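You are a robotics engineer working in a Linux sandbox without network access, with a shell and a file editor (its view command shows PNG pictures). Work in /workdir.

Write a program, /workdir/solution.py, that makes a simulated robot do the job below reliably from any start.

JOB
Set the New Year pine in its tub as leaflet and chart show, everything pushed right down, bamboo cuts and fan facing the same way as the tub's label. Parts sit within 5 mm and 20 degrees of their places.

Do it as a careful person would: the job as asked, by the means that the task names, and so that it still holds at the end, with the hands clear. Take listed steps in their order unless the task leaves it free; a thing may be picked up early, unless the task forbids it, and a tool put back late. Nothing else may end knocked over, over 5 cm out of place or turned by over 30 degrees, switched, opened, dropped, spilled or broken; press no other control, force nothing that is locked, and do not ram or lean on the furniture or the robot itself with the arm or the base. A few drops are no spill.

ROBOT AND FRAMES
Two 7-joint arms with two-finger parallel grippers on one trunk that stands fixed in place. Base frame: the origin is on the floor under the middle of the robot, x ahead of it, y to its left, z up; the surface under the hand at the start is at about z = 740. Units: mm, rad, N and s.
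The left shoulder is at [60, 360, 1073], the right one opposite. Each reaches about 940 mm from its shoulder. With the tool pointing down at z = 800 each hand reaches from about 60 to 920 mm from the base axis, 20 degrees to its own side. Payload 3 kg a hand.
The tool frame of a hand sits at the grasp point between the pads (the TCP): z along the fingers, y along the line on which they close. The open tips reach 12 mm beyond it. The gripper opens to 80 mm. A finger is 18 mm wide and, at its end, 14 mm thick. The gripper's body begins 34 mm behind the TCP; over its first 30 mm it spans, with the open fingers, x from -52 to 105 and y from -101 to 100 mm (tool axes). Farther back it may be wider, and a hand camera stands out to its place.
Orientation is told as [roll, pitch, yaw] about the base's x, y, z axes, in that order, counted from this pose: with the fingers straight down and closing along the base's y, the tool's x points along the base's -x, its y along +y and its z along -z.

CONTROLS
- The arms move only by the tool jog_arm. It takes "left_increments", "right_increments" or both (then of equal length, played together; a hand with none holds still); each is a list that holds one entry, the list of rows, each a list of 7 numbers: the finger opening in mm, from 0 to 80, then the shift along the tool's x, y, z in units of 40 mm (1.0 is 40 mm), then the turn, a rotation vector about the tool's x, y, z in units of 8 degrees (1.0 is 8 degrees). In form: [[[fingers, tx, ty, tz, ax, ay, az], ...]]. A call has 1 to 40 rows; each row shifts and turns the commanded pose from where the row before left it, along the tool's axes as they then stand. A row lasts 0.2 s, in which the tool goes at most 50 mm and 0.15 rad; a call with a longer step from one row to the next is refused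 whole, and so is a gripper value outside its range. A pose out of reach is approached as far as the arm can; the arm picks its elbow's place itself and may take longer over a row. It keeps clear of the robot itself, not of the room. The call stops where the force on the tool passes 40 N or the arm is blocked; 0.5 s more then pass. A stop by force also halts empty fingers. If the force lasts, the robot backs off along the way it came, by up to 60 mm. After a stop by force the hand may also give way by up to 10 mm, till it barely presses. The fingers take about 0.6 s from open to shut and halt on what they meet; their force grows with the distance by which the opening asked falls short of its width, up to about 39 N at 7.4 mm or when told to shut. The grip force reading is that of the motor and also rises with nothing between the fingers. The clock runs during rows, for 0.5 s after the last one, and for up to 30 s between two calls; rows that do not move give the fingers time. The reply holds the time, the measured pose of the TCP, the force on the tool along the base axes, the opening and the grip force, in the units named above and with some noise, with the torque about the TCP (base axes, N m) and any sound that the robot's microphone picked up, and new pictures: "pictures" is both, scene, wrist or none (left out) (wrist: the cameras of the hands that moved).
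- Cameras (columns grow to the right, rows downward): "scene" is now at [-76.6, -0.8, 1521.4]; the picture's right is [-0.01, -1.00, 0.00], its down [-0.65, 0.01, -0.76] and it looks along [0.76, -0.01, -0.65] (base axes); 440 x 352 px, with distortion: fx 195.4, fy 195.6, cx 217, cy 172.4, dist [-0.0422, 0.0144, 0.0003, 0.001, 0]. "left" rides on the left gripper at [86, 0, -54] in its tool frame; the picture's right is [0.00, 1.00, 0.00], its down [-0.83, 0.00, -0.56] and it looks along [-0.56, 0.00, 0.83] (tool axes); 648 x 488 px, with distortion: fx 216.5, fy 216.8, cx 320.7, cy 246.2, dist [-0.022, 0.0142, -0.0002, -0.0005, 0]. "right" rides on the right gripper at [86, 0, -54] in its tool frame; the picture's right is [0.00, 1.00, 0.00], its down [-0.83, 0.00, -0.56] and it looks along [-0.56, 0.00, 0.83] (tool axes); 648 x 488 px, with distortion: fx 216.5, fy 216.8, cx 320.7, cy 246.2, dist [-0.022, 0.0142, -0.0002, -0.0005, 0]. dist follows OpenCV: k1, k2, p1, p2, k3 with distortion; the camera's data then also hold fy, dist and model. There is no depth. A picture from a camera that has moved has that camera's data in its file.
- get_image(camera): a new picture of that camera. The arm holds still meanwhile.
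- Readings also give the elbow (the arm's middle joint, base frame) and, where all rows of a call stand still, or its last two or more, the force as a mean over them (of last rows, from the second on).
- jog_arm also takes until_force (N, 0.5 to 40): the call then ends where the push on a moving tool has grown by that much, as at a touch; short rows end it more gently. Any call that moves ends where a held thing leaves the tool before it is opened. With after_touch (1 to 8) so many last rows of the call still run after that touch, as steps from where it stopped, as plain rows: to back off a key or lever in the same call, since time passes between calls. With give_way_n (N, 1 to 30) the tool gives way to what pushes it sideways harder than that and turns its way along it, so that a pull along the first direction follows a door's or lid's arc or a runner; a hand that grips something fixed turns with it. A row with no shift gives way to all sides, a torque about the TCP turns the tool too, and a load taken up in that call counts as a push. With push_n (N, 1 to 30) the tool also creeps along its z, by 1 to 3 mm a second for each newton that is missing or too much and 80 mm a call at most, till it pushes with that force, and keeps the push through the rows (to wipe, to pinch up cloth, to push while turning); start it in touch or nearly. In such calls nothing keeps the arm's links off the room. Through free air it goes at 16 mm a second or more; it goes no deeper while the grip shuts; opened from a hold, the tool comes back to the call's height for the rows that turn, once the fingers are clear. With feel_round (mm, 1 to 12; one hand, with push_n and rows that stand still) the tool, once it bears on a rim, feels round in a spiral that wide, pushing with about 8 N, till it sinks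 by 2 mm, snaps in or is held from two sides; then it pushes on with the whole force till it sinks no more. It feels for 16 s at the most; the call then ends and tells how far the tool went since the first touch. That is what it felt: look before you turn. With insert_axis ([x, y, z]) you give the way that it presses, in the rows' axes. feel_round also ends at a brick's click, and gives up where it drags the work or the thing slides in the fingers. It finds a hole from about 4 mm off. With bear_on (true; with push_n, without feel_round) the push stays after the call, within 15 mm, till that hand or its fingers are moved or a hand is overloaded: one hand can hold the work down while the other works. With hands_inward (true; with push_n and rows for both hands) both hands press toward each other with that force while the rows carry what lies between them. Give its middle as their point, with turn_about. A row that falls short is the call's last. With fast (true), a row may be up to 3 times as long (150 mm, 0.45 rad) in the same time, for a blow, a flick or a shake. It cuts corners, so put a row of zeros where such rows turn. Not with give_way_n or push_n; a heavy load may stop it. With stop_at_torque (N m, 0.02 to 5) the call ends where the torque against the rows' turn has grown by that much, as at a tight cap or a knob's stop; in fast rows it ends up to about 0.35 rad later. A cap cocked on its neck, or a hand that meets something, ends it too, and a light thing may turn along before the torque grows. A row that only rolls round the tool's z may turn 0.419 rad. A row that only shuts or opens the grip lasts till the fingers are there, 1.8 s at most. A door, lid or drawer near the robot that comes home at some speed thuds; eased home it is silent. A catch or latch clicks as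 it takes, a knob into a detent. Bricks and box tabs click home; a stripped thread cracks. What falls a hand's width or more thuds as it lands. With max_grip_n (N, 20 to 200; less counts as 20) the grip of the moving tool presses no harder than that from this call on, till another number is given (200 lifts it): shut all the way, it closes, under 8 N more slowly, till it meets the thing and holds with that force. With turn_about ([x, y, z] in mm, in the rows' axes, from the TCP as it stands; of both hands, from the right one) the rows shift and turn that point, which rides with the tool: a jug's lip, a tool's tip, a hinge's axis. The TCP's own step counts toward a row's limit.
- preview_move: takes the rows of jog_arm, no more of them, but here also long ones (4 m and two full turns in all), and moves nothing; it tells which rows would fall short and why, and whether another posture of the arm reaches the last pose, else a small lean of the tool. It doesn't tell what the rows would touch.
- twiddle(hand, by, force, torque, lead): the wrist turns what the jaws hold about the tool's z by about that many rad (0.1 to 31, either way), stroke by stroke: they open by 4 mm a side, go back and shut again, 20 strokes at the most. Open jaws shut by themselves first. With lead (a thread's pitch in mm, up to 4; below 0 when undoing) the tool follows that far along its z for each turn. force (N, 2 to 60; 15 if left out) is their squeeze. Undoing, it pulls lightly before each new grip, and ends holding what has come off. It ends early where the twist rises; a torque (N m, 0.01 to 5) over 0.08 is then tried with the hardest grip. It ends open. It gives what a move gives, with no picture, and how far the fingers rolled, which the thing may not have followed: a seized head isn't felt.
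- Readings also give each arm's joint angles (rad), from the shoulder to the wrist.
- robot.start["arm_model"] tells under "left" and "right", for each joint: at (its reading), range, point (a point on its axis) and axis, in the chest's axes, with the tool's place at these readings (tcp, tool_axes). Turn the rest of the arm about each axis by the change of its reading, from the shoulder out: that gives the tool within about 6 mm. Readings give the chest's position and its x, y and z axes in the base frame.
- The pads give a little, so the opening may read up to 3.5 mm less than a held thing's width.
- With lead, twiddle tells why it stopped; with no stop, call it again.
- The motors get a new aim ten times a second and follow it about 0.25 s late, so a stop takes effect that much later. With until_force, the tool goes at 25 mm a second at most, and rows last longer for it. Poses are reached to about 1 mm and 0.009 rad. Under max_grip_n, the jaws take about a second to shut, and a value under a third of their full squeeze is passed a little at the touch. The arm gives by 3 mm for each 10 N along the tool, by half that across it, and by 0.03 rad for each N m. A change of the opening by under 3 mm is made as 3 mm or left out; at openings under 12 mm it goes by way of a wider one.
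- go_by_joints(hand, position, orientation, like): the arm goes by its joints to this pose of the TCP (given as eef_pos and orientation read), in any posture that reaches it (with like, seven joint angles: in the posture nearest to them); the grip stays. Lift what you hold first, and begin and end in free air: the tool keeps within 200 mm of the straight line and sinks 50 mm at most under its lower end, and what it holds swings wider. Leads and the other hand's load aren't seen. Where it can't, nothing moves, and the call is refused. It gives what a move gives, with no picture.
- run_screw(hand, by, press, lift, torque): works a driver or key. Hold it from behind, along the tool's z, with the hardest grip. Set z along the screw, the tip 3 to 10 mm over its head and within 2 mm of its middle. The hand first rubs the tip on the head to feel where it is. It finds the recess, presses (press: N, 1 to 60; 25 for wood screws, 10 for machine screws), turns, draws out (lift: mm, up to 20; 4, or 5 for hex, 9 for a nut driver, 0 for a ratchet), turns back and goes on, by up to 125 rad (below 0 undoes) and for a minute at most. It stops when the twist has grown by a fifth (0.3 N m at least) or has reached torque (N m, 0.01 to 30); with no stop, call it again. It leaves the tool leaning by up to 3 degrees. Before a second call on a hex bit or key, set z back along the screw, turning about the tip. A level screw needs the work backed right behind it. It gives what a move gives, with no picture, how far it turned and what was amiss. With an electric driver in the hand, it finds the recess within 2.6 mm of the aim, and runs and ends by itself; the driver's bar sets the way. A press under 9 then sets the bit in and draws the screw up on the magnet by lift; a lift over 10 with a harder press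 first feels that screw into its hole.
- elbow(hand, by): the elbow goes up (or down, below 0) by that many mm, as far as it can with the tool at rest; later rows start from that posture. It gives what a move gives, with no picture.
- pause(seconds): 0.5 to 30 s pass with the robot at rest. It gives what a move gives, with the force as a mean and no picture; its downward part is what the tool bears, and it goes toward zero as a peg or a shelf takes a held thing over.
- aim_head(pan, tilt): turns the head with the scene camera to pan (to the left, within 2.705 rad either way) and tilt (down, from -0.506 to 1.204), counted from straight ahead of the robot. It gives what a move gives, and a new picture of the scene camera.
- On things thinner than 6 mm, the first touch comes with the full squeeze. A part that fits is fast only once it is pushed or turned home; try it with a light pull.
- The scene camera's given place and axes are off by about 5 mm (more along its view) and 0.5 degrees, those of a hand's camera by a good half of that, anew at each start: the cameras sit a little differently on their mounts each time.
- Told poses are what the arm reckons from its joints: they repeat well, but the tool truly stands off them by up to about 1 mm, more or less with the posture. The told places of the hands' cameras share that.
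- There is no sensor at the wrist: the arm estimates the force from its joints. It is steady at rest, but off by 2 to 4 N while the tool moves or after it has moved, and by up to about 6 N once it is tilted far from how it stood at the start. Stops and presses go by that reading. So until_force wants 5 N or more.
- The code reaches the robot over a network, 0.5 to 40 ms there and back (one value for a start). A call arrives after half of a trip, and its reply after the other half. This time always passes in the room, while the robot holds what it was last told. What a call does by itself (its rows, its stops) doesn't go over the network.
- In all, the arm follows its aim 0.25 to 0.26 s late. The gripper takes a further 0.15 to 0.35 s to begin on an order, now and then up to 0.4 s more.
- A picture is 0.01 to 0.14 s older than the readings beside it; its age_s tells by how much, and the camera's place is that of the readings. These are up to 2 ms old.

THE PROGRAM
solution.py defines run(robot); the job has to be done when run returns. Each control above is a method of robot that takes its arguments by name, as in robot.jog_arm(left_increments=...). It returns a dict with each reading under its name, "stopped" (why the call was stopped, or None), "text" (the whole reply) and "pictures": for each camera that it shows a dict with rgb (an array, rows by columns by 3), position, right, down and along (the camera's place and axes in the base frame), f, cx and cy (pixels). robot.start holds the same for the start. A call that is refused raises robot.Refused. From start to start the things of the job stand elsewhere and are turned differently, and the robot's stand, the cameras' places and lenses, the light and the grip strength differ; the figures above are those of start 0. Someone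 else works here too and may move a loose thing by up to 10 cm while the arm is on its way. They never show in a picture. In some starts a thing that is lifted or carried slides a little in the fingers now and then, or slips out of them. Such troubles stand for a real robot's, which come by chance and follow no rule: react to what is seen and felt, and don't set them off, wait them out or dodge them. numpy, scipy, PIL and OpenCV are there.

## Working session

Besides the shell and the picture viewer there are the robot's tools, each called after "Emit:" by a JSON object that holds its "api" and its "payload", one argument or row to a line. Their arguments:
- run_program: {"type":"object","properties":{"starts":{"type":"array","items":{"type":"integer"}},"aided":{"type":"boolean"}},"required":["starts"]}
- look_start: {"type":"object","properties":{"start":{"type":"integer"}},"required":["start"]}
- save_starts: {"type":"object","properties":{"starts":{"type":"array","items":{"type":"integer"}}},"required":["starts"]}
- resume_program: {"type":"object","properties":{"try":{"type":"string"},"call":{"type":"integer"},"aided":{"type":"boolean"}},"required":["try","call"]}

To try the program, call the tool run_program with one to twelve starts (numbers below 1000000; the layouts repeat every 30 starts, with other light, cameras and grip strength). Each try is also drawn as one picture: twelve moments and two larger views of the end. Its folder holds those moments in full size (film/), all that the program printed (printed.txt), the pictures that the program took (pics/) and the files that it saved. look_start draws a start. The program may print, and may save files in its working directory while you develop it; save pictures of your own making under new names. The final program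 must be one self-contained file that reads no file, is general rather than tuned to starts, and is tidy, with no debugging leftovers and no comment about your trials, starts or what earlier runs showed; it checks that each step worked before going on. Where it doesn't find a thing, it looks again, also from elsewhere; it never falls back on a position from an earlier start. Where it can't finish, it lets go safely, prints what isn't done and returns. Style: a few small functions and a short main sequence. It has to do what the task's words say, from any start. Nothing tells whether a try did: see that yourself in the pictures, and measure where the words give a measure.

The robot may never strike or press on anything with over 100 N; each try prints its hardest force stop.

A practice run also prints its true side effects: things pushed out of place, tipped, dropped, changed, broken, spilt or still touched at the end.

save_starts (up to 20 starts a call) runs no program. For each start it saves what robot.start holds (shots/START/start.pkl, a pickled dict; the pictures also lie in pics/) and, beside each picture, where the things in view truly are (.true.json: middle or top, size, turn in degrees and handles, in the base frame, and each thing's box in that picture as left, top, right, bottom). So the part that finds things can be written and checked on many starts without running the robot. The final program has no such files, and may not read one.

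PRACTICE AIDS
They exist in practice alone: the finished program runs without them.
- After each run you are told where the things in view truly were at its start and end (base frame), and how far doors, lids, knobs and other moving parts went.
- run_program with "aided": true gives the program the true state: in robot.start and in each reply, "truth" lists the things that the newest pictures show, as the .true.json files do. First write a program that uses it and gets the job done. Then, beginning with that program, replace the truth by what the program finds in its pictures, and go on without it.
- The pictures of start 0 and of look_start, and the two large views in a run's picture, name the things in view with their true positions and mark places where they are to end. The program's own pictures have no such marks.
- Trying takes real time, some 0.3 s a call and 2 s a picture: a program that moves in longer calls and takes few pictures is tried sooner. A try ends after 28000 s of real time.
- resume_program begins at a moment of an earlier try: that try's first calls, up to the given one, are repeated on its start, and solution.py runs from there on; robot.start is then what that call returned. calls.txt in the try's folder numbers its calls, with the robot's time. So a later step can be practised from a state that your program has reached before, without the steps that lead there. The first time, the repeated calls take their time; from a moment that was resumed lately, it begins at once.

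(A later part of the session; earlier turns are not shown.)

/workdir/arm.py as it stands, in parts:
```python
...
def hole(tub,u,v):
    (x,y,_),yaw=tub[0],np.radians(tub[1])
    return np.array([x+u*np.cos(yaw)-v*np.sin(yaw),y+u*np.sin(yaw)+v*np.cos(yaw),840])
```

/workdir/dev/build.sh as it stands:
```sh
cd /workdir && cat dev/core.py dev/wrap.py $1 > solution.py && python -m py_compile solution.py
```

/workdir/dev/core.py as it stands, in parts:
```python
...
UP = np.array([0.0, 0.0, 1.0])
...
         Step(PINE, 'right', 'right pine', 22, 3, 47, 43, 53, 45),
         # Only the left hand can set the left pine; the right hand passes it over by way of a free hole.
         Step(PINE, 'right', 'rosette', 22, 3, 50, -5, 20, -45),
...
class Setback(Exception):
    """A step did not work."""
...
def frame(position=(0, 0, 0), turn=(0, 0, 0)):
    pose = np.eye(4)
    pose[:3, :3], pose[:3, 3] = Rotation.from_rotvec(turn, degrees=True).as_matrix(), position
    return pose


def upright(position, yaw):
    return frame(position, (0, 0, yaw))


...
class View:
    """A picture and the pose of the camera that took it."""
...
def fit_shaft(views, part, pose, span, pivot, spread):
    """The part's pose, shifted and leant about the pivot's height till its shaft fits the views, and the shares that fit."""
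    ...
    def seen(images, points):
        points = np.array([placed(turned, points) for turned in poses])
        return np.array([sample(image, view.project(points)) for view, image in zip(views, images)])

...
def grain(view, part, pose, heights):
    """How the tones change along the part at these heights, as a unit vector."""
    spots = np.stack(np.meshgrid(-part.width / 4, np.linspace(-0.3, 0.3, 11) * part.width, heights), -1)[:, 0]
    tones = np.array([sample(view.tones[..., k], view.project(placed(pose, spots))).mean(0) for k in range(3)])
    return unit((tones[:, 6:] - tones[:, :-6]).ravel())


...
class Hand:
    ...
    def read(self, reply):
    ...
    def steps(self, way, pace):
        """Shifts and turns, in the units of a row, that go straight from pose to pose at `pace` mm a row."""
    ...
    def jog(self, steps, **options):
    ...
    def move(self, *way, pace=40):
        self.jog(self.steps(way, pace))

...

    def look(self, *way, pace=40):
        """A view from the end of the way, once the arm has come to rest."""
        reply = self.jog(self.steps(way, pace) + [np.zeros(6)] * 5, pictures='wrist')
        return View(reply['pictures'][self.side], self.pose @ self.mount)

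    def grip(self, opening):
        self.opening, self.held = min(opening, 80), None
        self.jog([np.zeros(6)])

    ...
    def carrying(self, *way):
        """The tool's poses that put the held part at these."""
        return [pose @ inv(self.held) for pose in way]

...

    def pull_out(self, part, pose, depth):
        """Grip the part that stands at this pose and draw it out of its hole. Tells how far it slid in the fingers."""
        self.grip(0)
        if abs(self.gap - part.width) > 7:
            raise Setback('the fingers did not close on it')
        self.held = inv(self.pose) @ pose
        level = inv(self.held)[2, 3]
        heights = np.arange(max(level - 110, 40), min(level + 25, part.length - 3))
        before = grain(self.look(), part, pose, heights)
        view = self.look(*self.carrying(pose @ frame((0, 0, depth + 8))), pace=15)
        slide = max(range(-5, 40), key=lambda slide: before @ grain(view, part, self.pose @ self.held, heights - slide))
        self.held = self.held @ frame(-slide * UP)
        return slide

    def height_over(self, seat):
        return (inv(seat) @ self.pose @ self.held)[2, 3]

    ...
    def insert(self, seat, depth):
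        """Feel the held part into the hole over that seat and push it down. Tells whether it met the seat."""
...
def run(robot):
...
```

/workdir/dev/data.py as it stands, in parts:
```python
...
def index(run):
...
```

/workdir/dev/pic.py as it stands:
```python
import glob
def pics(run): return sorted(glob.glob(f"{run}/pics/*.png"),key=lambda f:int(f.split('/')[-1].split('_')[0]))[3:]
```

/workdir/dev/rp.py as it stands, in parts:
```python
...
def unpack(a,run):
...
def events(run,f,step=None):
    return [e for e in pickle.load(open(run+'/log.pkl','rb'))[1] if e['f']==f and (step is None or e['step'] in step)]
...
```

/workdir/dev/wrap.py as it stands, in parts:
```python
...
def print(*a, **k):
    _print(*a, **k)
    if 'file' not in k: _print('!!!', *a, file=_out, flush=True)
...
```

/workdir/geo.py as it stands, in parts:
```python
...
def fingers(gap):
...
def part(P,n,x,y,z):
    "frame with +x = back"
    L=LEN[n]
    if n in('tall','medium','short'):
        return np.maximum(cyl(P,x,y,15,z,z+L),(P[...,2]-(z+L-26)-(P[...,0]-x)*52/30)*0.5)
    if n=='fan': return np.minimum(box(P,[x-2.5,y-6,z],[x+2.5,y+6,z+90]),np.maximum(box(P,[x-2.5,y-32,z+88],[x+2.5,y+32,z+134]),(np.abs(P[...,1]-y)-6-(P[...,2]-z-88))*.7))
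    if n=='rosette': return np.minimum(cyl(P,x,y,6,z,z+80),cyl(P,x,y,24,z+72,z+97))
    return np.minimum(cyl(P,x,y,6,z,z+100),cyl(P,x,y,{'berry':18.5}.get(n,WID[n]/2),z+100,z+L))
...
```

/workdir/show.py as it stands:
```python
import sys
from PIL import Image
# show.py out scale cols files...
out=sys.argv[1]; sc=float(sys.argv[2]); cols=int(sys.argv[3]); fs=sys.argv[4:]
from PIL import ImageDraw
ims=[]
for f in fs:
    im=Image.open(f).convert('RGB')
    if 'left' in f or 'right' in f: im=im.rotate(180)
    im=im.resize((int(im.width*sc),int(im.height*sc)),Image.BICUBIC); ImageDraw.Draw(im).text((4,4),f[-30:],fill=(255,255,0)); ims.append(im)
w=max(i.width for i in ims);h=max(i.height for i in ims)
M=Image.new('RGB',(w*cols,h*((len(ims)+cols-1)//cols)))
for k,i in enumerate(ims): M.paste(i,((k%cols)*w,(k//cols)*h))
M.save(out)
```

```bash
cd /workdir && python - <<'EOF'
s=open('dev/core.py').read()
def between(a,b,new):
    global s
    i=s.index(a); j=s.index(b,i); s=s[:i]+new+s[j:]
def rep(a,b):
    global s
    assert s.count(a)==1,(s.count(a),a); s=s.replace(a,b)
between("    def pull_out(","    def height_over(",'''    def pull_out(self, part, pose, depth):
        """Grip the part that stands at this pose and draw it out of its hole. Tells how far it slid in the fingers."""
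        level = (inv(pose) @ self.pose)[2, 3]
        heights = np.arange(max(level - 110, 40), min(level + 25, part.length - 3))
        before = grain(self.view(), part, pose, heights)
        self.grip(0)
        if abs(self.gap - part.width) > 7:
            raise Setback('the fingers did not close on it')
        self.held = inv(self.pose) @ pose
        self.move(*self.carrying(pose @ frame((0, 0, depth + 8))), pace=15)
        view = self.view()
        slide = max(range(-5, 40), key=lambda slide: before @ grain(view, part, self.pose @ self.held, heights - slide))
        self.held = self.held @ frame(-slide * UP)
        return slide

''')
between("    def look(self, *way","    def grip(",'''    def view(self):
        return View(self.robot.get_image(camera=self.side)['pictures'][self.side], self.pose @ self.mount)

    def look(self, *way):
        """A view from the end of the way, once the arm has come to rest."""
        self.jog(self.steps(way, 40) + [np.zeros(6)] * 5)
        return self.view()

''')
open('dev/core.py','w').write(s)
EOF
grep -h DROP runs/024_*/dev.txt | cut -c1-140; python - <<'EOF'
import sys; sys.path.insert(0,'/workdir/dev')
from pic import pics
import subprocess
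F=[pics('runs/030_start43')[k] for k in (18,21,24)]+[pics('runs/023_start74')[k] for k in (28,29)]+[pics('runs/029_start130')[-60]]
subprocess.run(['python','show.py','/tmp/a.png','1','3',*F])
EOF
```

```text
DROP short bamboo 40 [583. 172. 934.] [([647.0, 313.0, 755.0], 90, 59.0)]
DROP medium bamboo 16 [771. 200. 935.] [([770.0, 200.0, 873.0], 0, -95.0)]
DROP tall bamboo 40 [685. 282. 935.] [([678.0, 229.0, 773.0], 100, -6.0)]
DROP gold fan 40 [545. 150. 935.] [([664.0, 109.0, 759.0], 78, 103.0)]
DROP pine sprig 40 [ 610. -168.  935.] [([943.0, -39.0, 759.0], 90, -15.0), ([770.0, -358.0, 851.0], 1, -90.0)]
DROP pine sprig 40 [ 601. -203.  935.] [([943.0, -39.0, 759.0], 90, -15.0), ([682.0, -307.0, 760.0], 90, -13.0)]
DROP plum blossom sprig 40 [ 546. -150.  934.] [([214.0, -129.0, 17.0], 90, -27.0)]
DROP red berry sprig 16 [ 590. -186.  936.] [([-239.0, 461.0, 19.0], 92, -13.0)]
DROP purple rosette 40 [ 562. -184.  936.] [([133.0, -251.0, 16.0], 76, 48.0)]
DROP short bamboo setback it slipped out of the fingers
DROP medium bamboo 40 [545. 151. 936.] [([541.0, 154.0, 865.0], 0, -62.0)]
DROP tall bamboo 40 [546. 150. 935.] [([590.0, 346.0, 15.0], 90, 134.0)]
DROP gold fan setback it slipped out of the fingers
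DROP pine sprig 40 [ 578. -161.  936.] [([606.0, -119.0, 760.0], 90, -102.0), ([770.0, -358.0, 851.0], 1, -90.0)]
DROP pine sprig 16 [ 745. -337.  935.] [([606.0, -119.0, 760.0], 90, -102.0), ([771.0, -364.0, 850.0], 3, -115.0)]
DROP plum blossom sprig setback the right arm fell short
DROP red berry sprig 16 [ 629. -221.  877.] [([627.0, -219.0, 830.0], 3, -118.0)]
DROP purple rosette 16 [ 567. -194.  936.] [([-135.0, -495.0, 16.0], 76, -67.0)]
DROP short bamboo 40 [582. 173. 935.] [([685.0, 358.0, 755.0], 90, 11.0)]
DROP medium bamboo 40 [545. 150. 935.] [([102.0, 222.0, 15.0], 90, 67.0)]
DROP tall bamboo 16 [701. 295. 935.] [([566.0, 287.0, 763.0], 100, 55.0)]
DROP gold fan 16 [587. 185. 933.] [([593.0, 134.0, 742.0], 90, -99.0)]
DROP pine sprig 16 [ 658. -178.  935.] [([731.0, -134.0, 760.0], 90, -102.0), ([770.0, -358.0, 851.0], 1, -90.0)]
DROP pine sprig 16 [ 584. -186.  935.] [([731.0, -134.0, 760.0], 90, -102.0), ([680.0, -413.0, 760.0], 90, 175.0)]
DROP plum blossom sprig 40 [ 620. -194.  934.] [([720.0, -231.0, 758.0], 90, -176.0)]
DROP red berry sprig 40 [ 573. -172.  936.] [([634.0, -216.0, 829.0], 5, -105.0)]
DROP purple rosette 16 [ 602. -270.  936.] [([541.0, -178.0, 16.0], 76, -96.0)]
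DROP short bamboo 40 [545. 149. 936.] [([720.0, 78.0, 755.0], 90, -100.0)]
DROP medium bamboo 40 [659. 178. 934.] [([756.0, 201.0, 910.0], 0, -89.0)]
DROP tall bamboo 40 [575. 176. 933.] [([821.0, 274.0, 794.0], 106, -71.0)]
DROP gold fan 40 [601. 196. 933.] [([673.0, 181.0, 778.0], 123, -118.0)]
DROP pine sprig 16 [ 771. -200.  905.] [([769.0, -198.0, 851.0], 1, -152.0), ([770.0, -358.0, 851.0], 1, -90.0)]
DROP pine sprig 40 [ 724. -191.  935.] [([770.0, -205.0, 850.0], 4, -165.0), ([770.0, -358.0, 851.0], 1, -90.0)]
DROP plum blossom sprig 40 [ 582. -171.  935.] [([693.0, -229.0, 758.0], 90, 19.0)]
DROP red berry sprig 40 [ 545. -151.  935.] [([560.0, -174.0, 759.0], 92, -164.0)]
DROP purple rosette 16 [ 565. -193.  936.] [([267.0, -97.0, 16.0], 76, 3.0)]
```

View /tmp/a.png

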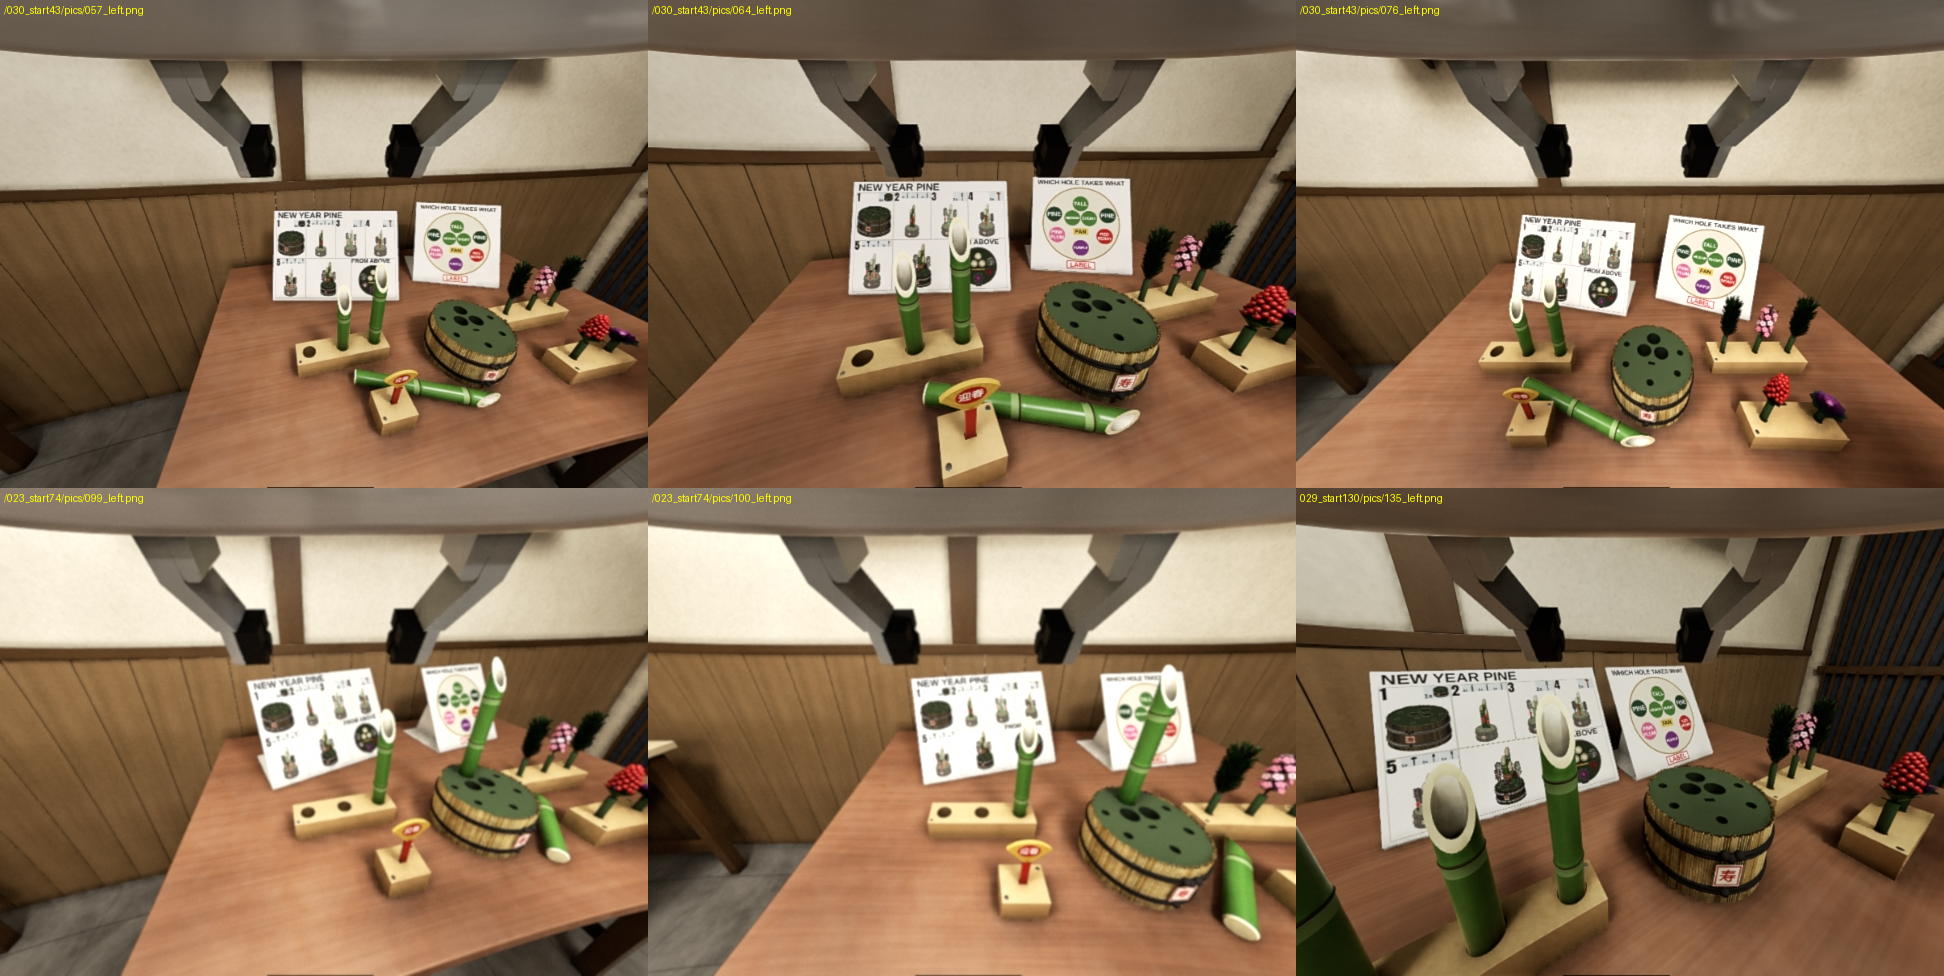

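```bash
cd /workdir/dev && cat > f4.py <<'EOF'
from rp import *
from multiprocessing import Pool
def one(run):
    out=[]; seen=set()
    for e in events(run,'fit_shaft',[0,1,2,3,4,5,6,7,8,9]):
        if e['args'][3][0]>0 or e['step'] in seen: continue
        seen.add(e['step']); a=unpack(e['args'],run); V,part,pose=a[:3]; two=e['result'][0]
        if abs((inv(pose)@two)[2,3])>4: continue
        p,sh=fit_shaft(V[:1],part,pose,a[3],a[4],(1,1,0.5,1.5,1.5)); H=upright((0,0,0),-STEPS[e['step']].pick)
        out.append((e['step'],*(H@inv(two)@p)[:3,3],*(H@inv(two)@pose)[:3,3],*np.degrees((H@inv(two)@p)[:2,2]),sh[0]))
    return out
R=np.array(sum(Pool(2).map(one,sorted(glob.glob('../runs/027_*')+glob.glob('../runs/02[23]_*'))),[]))
for k in range(10):
    r=R[R[:,0]==k]; print(k,len(r),'own-two mean',r[:,1:4].mean(0),'sd',r[:,1:4].std(0),'max',np.abs(r[:,1:3]).max(0),'lean sd',r[:,7:9].std(0),'| blind sd',r[:,4:6].std(0),'max',np.abs(r[:,4:6]).max(0),'share',r[:,9].min().round(2))
EOF
OMP_NUM_THREADS=1 OPENBLAS_NUM_THREADS=1 python f4.py
```

```text
0 27 own-two mean [-0.18 -0.03 -0.59] sd [0.66 0.05 0.59] max [2.83 0.15] lean sd [0.12 0.04] | blind sd [1.47 0.37] max [4.77 1.97] share 0.64
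1 28 own-two mean [-0.43 -0.    0.32] sd [0.71 0.03 0.84] max [2.58 0.09] lean sd [0.21 0.03] | blind sd [1.07 0.43] max [3.   1.25] share 0.88
2 27 own-two mean [-0.27  0.02 -0.36] sd [0.51 0.04 0.47] max [1.93 0.12] lean sd [0.13 0.04] | blind sd [0.68 0.58] max [2.29 1.93] share 0.71
3 27 own-two mean [-0.3   0.01  0.37] sd [0.65 0.02 0.89] max [1.84 0.08] lean sd [0.15 0.01] | blind sd [0.93 0.35] max [3.36 0.78] share 1.0
4 26 own-two mean [-0.03  0.01 -0.04] sd [0.62 0.02 0.83] max [1.23 0.05] lean sd [0.12 0.02] | blind sd [0.8  0.37] max [2.16 1.13] share 1.0
5 26 own-two mean [-0.19  0.    0.23] sd [0.77 0.02 1.08] max [1.66 0.05] lean sd [0.18 0.02] | blind sd [0.95 0.68] max [2.73 1.92] share 0.98
6 26 own-two mean [-0.35  0.    0.1 ] sd [0.85 0.02 0.4 ] max [2.69 0.09] lean sd [0.52 0.02] | blind sd [0.78 0.39] max [3.15 0.91] share 0.86
7 26 own-two mean [-0.66  0.01  0.49] sd [0.84 0.02 0.71] max [3.98 0.05] lean sd [0.4  0.02] | blind sd [0.68 0.38] max [1.57 0.79] share 0.99
8 25 own-two mean [-0.42  0.01  0.44] sd [0.54 0.02 0.59] max [1.74 0.05] lean sd [0.16 0.02] | blind sd [1.9  0.48] max [9.02 1.14] share 1.0
9 27 own-two mean [-0.41  0.    0.43] sd [0.68 0.01 0.87] max [2.78 0.04] lean sd [0.15 0.01] | blind sd [0.96 0.38] max [2.61 0.87] share 1.0
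```

```bash
cd /workdir && wc -l dev/core.py
```

```text
676 dev/core.py
```

```bash
cd /workdir && sed -n 1,340p dev/core.py
```

```text
"""Set up the New Year pine: find the tub and each part by camera, and plant the parts in the leaflet's order.

Poses are 4x4 matrices in the base frame, in mm; angles are in degrees. The tub's frame lies in the middle of its
top, with x pointing away from the label. A part's frame lies at its foot, with z up the part and x away from its face.
"""
from collections import namedtuple
from contextlib import suppress
from functools import cached_property

import cv2
import numpy as np
from numpy.linalg import inv, norm
from scipy.ndimage import gaussian_filter, map_coordinates
from scipy.optimize import least_squares
from scipy.spatial.transform import Rotation

UP = np.array([0.0, 0.0, 1.0])
FINGERS_DOWN = np.diag([-1.0, 1.0, -1.0, 1.0])
TABLE, TUB_HEIGHT, TUB_RADIUS, HOLE_DEPTH = 740, 100, 82, 50
HOLDER_FLOOR, HOLDER_DEPTH = 8, 34
CARRY_HEIGHT = TABLE + 195  # of a part's foot, over the low parts in the front holders
TRIES = 6

# Postures at the waiting place, as joint angles.
ELBOW_UP = [0.1, -0.8, 0, 2.7, 0.1, 0.6, -0.3]
SHOULDER_TURNED = [-0.7, -0.8, 0.7, 2.7, 1.2, 0.6, -1.1]  # leaves the shoulder room to head far across the table
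ELBOW_OUT = [-1.87, 1.42, 2.3, 2.6, -1.2, 1.26, 0.64]  # lets the wrist hold the fingers flat, low and near the body

# The chart: x, y and radius of each hole in the tub's frame. The fan's hole is a slot.
HOLES = {'tall': (46, 0, 15.6), 'medium': (12, 18.5, 15.6), 'short': (12, -18.5, 15.6),
         'left pine': (20, 59, 6.6), 'right pine': (20, -59, 6.6), 'fan': (-16, 0, 0),
         'rosette': (-56, 0, 6.6), 'berry': (-28, -52, 6.6), 'plum': (-28, 52, 6.6)}

# Colours as log(green / red), log(blue / green) and log(green).
COLOURS = {'cane': (0.3, -0.9, 4.6), 'cut': (-0.05, -0.12, 5.3), 'stem': (0.17, -0.5, 3.6), 'needles': (0.1, -0.2, 2.9),
           'pink': (-0.35, 0.05, 4.9), 'red': (-1.45, -0.2, 3.35), 'purple': (-0.72, 0.5, 3.5), 'gold': (-0.28, -0.9, 4.9)}

# width: where it is gripped; shaft: length of its plain lower end; mix: weights of red, green and blue in which that
# end looks dark; bands: colour, lower and upper height and half width of the stretches by which the part is known.
Part = namedtuple('Part', 'name length width shaft radius tip mix bands')


def bamboo(name, length):
    return Part(name, length, 30, length - 60, 14.5, (3, 0.8, 0.8), (1, -0.5, 0),
                [('cane', 60, 100, 15), ('cane', length - 82, length - 64, 15), ('cut', length - 44, length - 22, 0)])


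def sprig(name, length, width, shaft, *crown):
    return Part(name, length, width, shaft, 6, (7, 0.45, 0.45), (1, 0, 0), [('stem', 42, shaft - 10, 6), (*crown, width / 2)])


BAMBOOS = TALL, MEDIUM, SHORT = bamboo('tall bamboo', 300), bamboo('medium bamboo', 250), bamboo('short bamboo', 205)
PINE = sprig('pine sprig', 205, 40, 84, 'needles', 115, 185)
FAN = Part('gold fan', 134, 12, 88, 0, (4, 0.3, 0.95), (0, 1, 0), [('red', 56, 86, 6), ('gold', 96, 104, 12)])

# The hand takes the part `below` its top and `back` from its axis, with the fingers `dip` under the level. To clear the
# neighbours it heads `pick` to the left of the part's x and `place` to the left of the tub's x, and it looks at the hole
# from `aside` to the left. The part comes out of a holder, or out of the tub's hole `source`.
Step = namedtuple('Step', 'part side hole below back dip pick place aside posture source', defaults=[ELBOW_UP, None])
STEPS = [Step(TALL, 'left', 'tall', 52, 3, 57, -15, -15, 45),
         Step(SHORT, 'left', 'short', 54, 4, 48, -8, -8, -45),
         Step(MEDIUM, 'left', 'medium', 50, 3, 52, -30, -30, 45),
         Step(PINE, 'right', 'right pine', 22, 3, 47, 43, 53, 45),
         # Only the left hand can set the left pine; the right hand passes it over by way of a free hole.
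         Step(PINE, 'right', 'rosette', 22, 3, 50, -5, 20, -45),
         Step(PINE, 'left', 'left pine', 22, 3, 47, -25, -56, -45, SHOULDER_TURNED, source='rosette'),
         Step(FAN, 'left', 'fan', 60, 6, 45, 0, 0, 45, ELBOW_OUT),
         Step(sprig('purple rosette', 97, 48, 66, 'purple', 86, 100), 'right', 'rosette', 10, 2, 60, 18, 8, -45),
         Step(sprig('red berry sprig', 163, 34, 84, 'red', 108, 152), 'right', 'berry', 22, 2, 58, 16, 24, -45),
         Step(sprig('plum blossom sprig', 183, 35, 84, 'pink', 105, 168), 'right', 'plum', 22, 2, 50, 5, 12, 45)]


class Setback(Exception):
    """A step did not work."""


class OutOfReach(Setback):
    """The arm could not get there in its present posture."""


# ---------------------------------------------------------------- poses

def frame(position=(0, 0, 0), turn=(0, 0, 0)):
    pose = np.eye(4)
    pose[:3, :3], pose[:3, 3] = Rotation.from_rotvec(turn, degrees=True).as_matrix(), position
    return pose


def upright(position, yaw):
    return frame(position, (0, 0, yaw))


def tool_at(position, yaw, dip):
    return upright(position, yaw) @ frame(turn=(0, dip - 90, 0)) @ FINGERS_DOWN


def placed(pose, points):
    return np.asarray(points) @ pose[:3, :3].T + pose[:3, 3]


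def unit(vectors):
    return vectors / norm(vectors, axis=-1, keepdims=True)


def grasp_of(step):
    """The tool's pose in the part's frame."""
    return upright((0, 0, step.part.length - step.below), step.pick) @ tool_at((-step.back, 0, 0), 0, step.dip)


def backed(tool, back, up, left=0):
    """The tool's pose shifted against its heading, upward and to its left."""
    ahead = unit(tool[:3, 2] * [1, 1, 0])
    return frame(up * UP - back * ahead + left * np.cross(UP, ahead)) @ tool


def raised(pose, height):
    return frame(max(height - pose[2, 3], 0) * UP) @ pose


def drawn_in(pose, x):
    return frame((min(x - pose[0, 3], 0), 0, 0)) @ pose


# ---------------------------------------------------------------- pictures

class View:
    """A picture and the pose of the camera that took it."""

    def __init__(self, picture, pose):
        self.rgb, self.pose = np.asarray(picture['rgb'], np.float32), pose
        self.focal = np.array([picture['f'], picture.get('fy', picture['f'])])
        self.centre = np.array([picture['cx'], picture['cy']])
        self.dist = picture.get('dist', [0] * 5)

    def project(self, points, remount=np.eye(4)):
        seen = placed(inv(self.pose @ remount), points)
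        x, y = np.moveaxis(seen[..., :2] / np.maximum(seen[..., 2:], 1), -1, 0)
        k1, k2, p1, p2, k3 = self.dist
        r2 = np.minimum(x * x + y * y, 4)
        gain = 1 + r2 * (k1 + r2 * (k2 + r2 * k3))
        return np.stack([x * gain + 2 * p1 * x * y + p2 * (r2 + 2 * x * x),
                         y * gain + 2 * p2 * x * y + p1 * (r2 + 2 * y * y)], -1) * self.focal + self.centre

    @cached_property
    def tones(self):
        red, green, blue = np.moveaxis(np.log(gaussian_filter(self.rgb, (0.7, 0.7, 0)) + 12), -1, 0)
        return np.stack([green - red, blue - green, green], -1)

    def likeness(self, colour):
        return np.exp(-0.5 * (((self.tones - COLOURS[colour]) / (0.27, 0.27, 0.7)) ** 2).sum(-1))


def sample(image, pixels, outside=0.0):
    return map_coordinates(image, [pixels[..., 1], pixels[..., 0]], order=1, cval=outside)


def find_edges(image, pixels, outward, reach):
    """The strongest step from dark to light within reach of each pixel, and how far it is to be trusted."""
    steps = np.arange(-reach - 1, reach + 1.01, 0.25)
    lines = pixels[:, None] + steps[:, None] * outward[:, None]
    profile = np.mean([sample(image, lines + k * outward[:, None, ::-1] * [1, -1], np.nan) for k in (-1, 0, 1)], 0)
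    rise, steps = np.nan_to_num(profile[:, 8:] - profile[:, :-8]), steps[4:-4]
    peak, top = steps[rise.argmax(1)], rise.max(1)
    weight = np.clip(rise - 0.6 * top[:, None], 0, None) * (np.abs(steps - peak[:, None]) <= 1.5) + 1e-9
    found = pixels + (weight @ steps / weight.sum(1))[:, None] * outward
    return found, ((top > 4) & (np.abs(peak) < reach)) * np.minimum(top / 15, 1)


def fit_outlines(outlines, images, spread, reaches):
    """The correction x that lays the outlines of something dark on the images' edges, and the share that fits in each.

    outlines(x) gives, for each image, pairs of pixels that point clockwise round the dark area. spread is x's likely size.
    """
    count, spread = len(spread), np.r_[spread, [0.7] * len(images)]  # blur lets an outline swell or shrink a little
    x = 0 * spread
    for reach in reaches:
        marks = []
        for image, (pixels, onward) in zip(images, outlines(x[:count])):
            outward = unit(onward - pixels)[:, ::-1] * [1, -1]
            marks.append((outward, *find_edges(image, pixels, outward, reach)))

        def misses(x):
            return [(((pixels - found) * outward).sum(1) + swell, trust)
                    for (pixels, _), (outward, found, trust), swell in zip(outlines(x[:count]), marks, x[count:])]

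        def residuals(x):
            return np.concatenate([trust * miss / (1 + (6 * miss / reach) ** 2) ** 0.25 for miss, trust in misses(x)] + [x / spread])

        x = least_squares(residuals, x, x_scale=spread, max_nfev=15).x
    return x[:count], np.array([np.mean((np.abs(miss) < 1) & (trust > 0)) for miss, trust in misses(x)])


# ---------------------------------------------------------------- the tub

def rims(holes):
    """Pairs of points that point clockwise round the holes, in the tub's frame."""
    pairs = []
    for x, y, radius in (HOLES[name] for name in holes):
        turns = np.linspace(0, -2 * np.pi, 24 if radius > 10 else 16, endpoint=False) + [[0], [-0.01]]
        ring = np.stack([np.cos(turns), np.sin(turns), 0 * turns], -1)
        pairs.append([x, y, 0] + (radius * ring if radius else [3.1, 6.6, 0] * ring / np.abs(ring).max(-1, keepdims=True)))
    return np.concatenate(pairs, 1)


def spot_tub(views, top, planted):
    """The tub's rough pose: a green disc at that height, with the chart's pattern of dark holes and planted parts."""
    plan = np.stack(np.meshgrid(np.arange(500, 950, 2.0), np.arange(-250, 250, 2.0), top, indexing='ij'), -1)[:, :, 0]
    green = np.mean([sample(np.clip(view.tones[..., 0] / 0.1, -1, 1), view.project(plan)) for view in views], 0)
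    light = np.mean([sample(view.tones[..., 2], view.project(plan), 4.5) for view in views], 0)
    distance = 2 * np.hypot(*np.mgrid[-50:51, -50:51])

    def contrast(image, inner, outer):
        core, ring = distance < inner - 1, (distance > inner + 1) & (distance < outer)
        return cv2.filter2D(image, -1, core / core.sum() - ring / ring.sum())

    def evidence(hole, radius):
        if hole in planted:
            return resemblance(views, planted[hole], plan.reshape(-1, 3) - HOLE_DEPTH * UP, in_tub=True).reshape(light.shape)
        return np.minimum(-contrast(light, radius or 5, radius + 8), 0.7)

    def scores(yaw):
        shifts = np.rint(placed(upright((0, 0, 0), yaw), [(x, y, 0) for x, y, _ in HOLES.values()]) / -2).astype(int)
        return disc + sum(np.roll(mark, shift[:2], (0, 1)) for mark, shift in zip(marks, shifts))

    disc = 2 * contrast(green, TUB_RADIUS, 98)
    marks = [evidence(hole, radius) for hole, (_, _, radius) in HOLES.items()]
    yaw = max(np.arange(-180, 180, 1.5), key=lambda yaw: scores(yaw).max())
    return upright(plan.reshape(-1, 3)[scores(yaw).argmax()], yaw)


def fit_tub(views, tub, holes, spread, reaches, doubt=1e-3):
    """The tub's pose from the holes' rims, the error of the camera's mount, and the share of the rims that fits.

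    With a doubt of 1 the camera may be off on its mount, and the arm a little off its told place in each view.
    """
    pairs, play = rims(holes), doubt * np.array([2, 2, 4, 0.3, 0.3, 0.3] + [0.5] * 3 * len(views))

    def corrected(x):
        return tub @ upright(x[:3], x[3]), frame(x[4:7], x[7:10])

    def outlines(x):
        pose, remount = corrected(x)
        return [view.project(placed(pose, pairs) + shift, remount) for view, shift in zip(views, x[10:].reshape(-1, 3))]

    x, shares = fit_outlines(outlines, [view.rgb[..., 1] for view in views], (*spread, *play), reaches)
    return *corrected(x), shares


# ---------------------------------------------------------------- the parts

def resemblance(views, part, feet, in_tub=False):
    """How well the part's bands show above each of these feet.

    In a holder, the part's colours end at its sides. In the tub they need not, and others may hide its lowest band.
    """
    bands = part.bands[in_tub:]
    scores = np.zeros((len(bands), len(feet)))
    for view in views:
        aside = unit(np.cross(UP, feet - view.pose[:3, 3]))[:, None]
        for score, (colour, low, high, half) in zip(scores, bands):
            image, line = view.likeness(colour), feet[:, None] + np.linspace(low, high, 6)[:, None] * UP
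            lanes = [(-half / 2, 0.5), (half / 2, 0.5)] + [(-half - 4, -0.4), (half + 4, -0.4)] * (half > 0 and not in_tub)
            score += sum(gain * sample(image, view.project(line + shift * aside)).mean(1) for shift, gain in lanes)
    return np.clip(scores / len(views), 0, 1).prod(0) ** (1 / len(bands))


def spot_part(views, part, tub, y):
    """How well the best place about that y resembles the standing part, and its foot; of two alike, the one nearer the tub."""
    floor = tub[2, 3] - TUB_HEIGHT + HOLDER_FLOOR
    feet = np.stack(np.meshgrid(np.arange(540, 900, 3.0), y + np.arange(-210, 211, 3.0), floor), -1).reshape(-1, 3)
    distance = norm(feet[:, :2] - tub[:2, 3], axis=1)
    score = resemblance(views, part, feet) * (distance > TUB_RADIUS + 15)
    if part is PINE:
        nearest = feet[np.where(score > 0.6 * score.max(), distance, np.inf).argmin()]
        score *= norm(feet - nearest, axis=1) < 40
    return score.max(), feet[score.argmax()]


def silhouette(view, part, pose, low, high):
    """Pairs of points that point clockwise along the outline of the part's shaft between two heights, in its frame."""
    turns = np.linspace(0, 2 * np.pi, 48, endpoint=False)
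    section = part.radius * np.c_[np.cos(turns), np.sin(turns)] if part.radius else np.array([(2.5, 6), (2.5, -6), (-2.5, -6), (-2.5, 6)])
    rings = [(low, 1), (high, 1)] if low else [(0, part.tip[1:]), (part.tip[0], 1), (high, 1)]
    shape = np.array([(*point, z) for z, scale in rings for point in section * scale])
    seen = placed(inv(view.pose) @ pose, shape)
    corners = shape[cv2.convexHull(np.float32(seen[:, :2] / seen[:, 2:]), returnPoints=False)[:, 0]]
    sides = np.roll(corners, -1, 0) - corners
    ends = np.r_[0, np.cumsum(norm(sides, axis=1) * ((corners[:, 2] < 10) | (sides[:, 2] != 0)))]
    runs = np.arange(0.5, ends[-1], 1.5)
    k = np.searchsorted(ends, runs) - 1
    return corners[k] + ((runs - ends[k]) + [[0], [0.1]])[..., None] * unit(sides[k])


def fit_shaft(views, part, pose, span, pivot, spread):
    """The part's pose, shifted and leant about the pivot's height till its shaft fits the views, and the shares that fit."""
    pairs = [silhouette(view, part, pose, *span) for view in views]

    def corrected(x):
        return pose @ frame(x[:3] + pivot * UP, (*x[3:], 0)) @ frame(-pivot * UP)

    x, shares = fit_outlines(lambda x: [view.project(placed(corrected(x), pair)) for view, pair in zip(views, pairs)],
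                             [view.rgb @ np.float32(part.mix) for view in views], spread, (14, 7, 4, 2.5, 2.5))
    return corrected(x), shares


def faced(views, part, pose):
    """The part's pose, turned about its axis to the way its cut or its leaf faces."""
    if part.radius == 6:
        return pose
    poses = [pose @ upright((0, 0, 0), yaw) for yaw in np.arange(-45, 45, 0.5)]

    def seen(images, points):
        points = np.array([placed(turned, points) for turned in poses])
        return np.array([sample(image, view.project(points)) for view, image in zip(views, images)])

    if part is FAN:
        # The print on the leaf looks alike from all sides only in its true plane.
        leaf = [(-2, y, z) for y in range(-20, 21) for z in range(108, 129) if np.hypot(y, 1.3 * (z - 119)) < 20]
        tones = seen([gaussian_filter(view.rgb[..., 1], 0.7) for view in views], leaf)
        score = (unit(tones - tones.mean(-1, keepdims=True)).sum(0) ** 2).sum(-1)
    else:
        # The rim of the slanting cut is pale, with green cane right under it.
        rim = np.array([(-15 * np.cos(a), 15 * np.sin(a), part.length - 31 - 24 * np.cos(a)) for a in np.linspace(-1.2, 1.2, 25)])
        green = [view.likeness('cane') for view in views]
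        levels = np.array([seen(green, rim + z * UP).mean((0, 2)) for z in range(-10, 11)])
        score = np.max([levels[k - 4:k].sum(0) - levels[k + 1:k + 5].sum(0) for k in range(4, 17)], 0)
    return poses[score.argmax()]


def grain(view, part, pose, heights):
    """How the tones change along the part at these heights, as a unit vector."""
    spots = np.stack(np.meshgrid(-part.width / 4, np.linspace(-0.3, 0.3, 11) * part.width, heights), -1)[:, 0]
    tones = np.array([sample(view.tones[..., k], view.project(placed(pose, spots))).mean(0) for k in range(3)])
    return unit((tones[:, 6:] - tones[:, :-6]).ravel())


# ---------------------------------------------------------------- the hands

class Hand:
    """One arm with its gripper and camera."""
```

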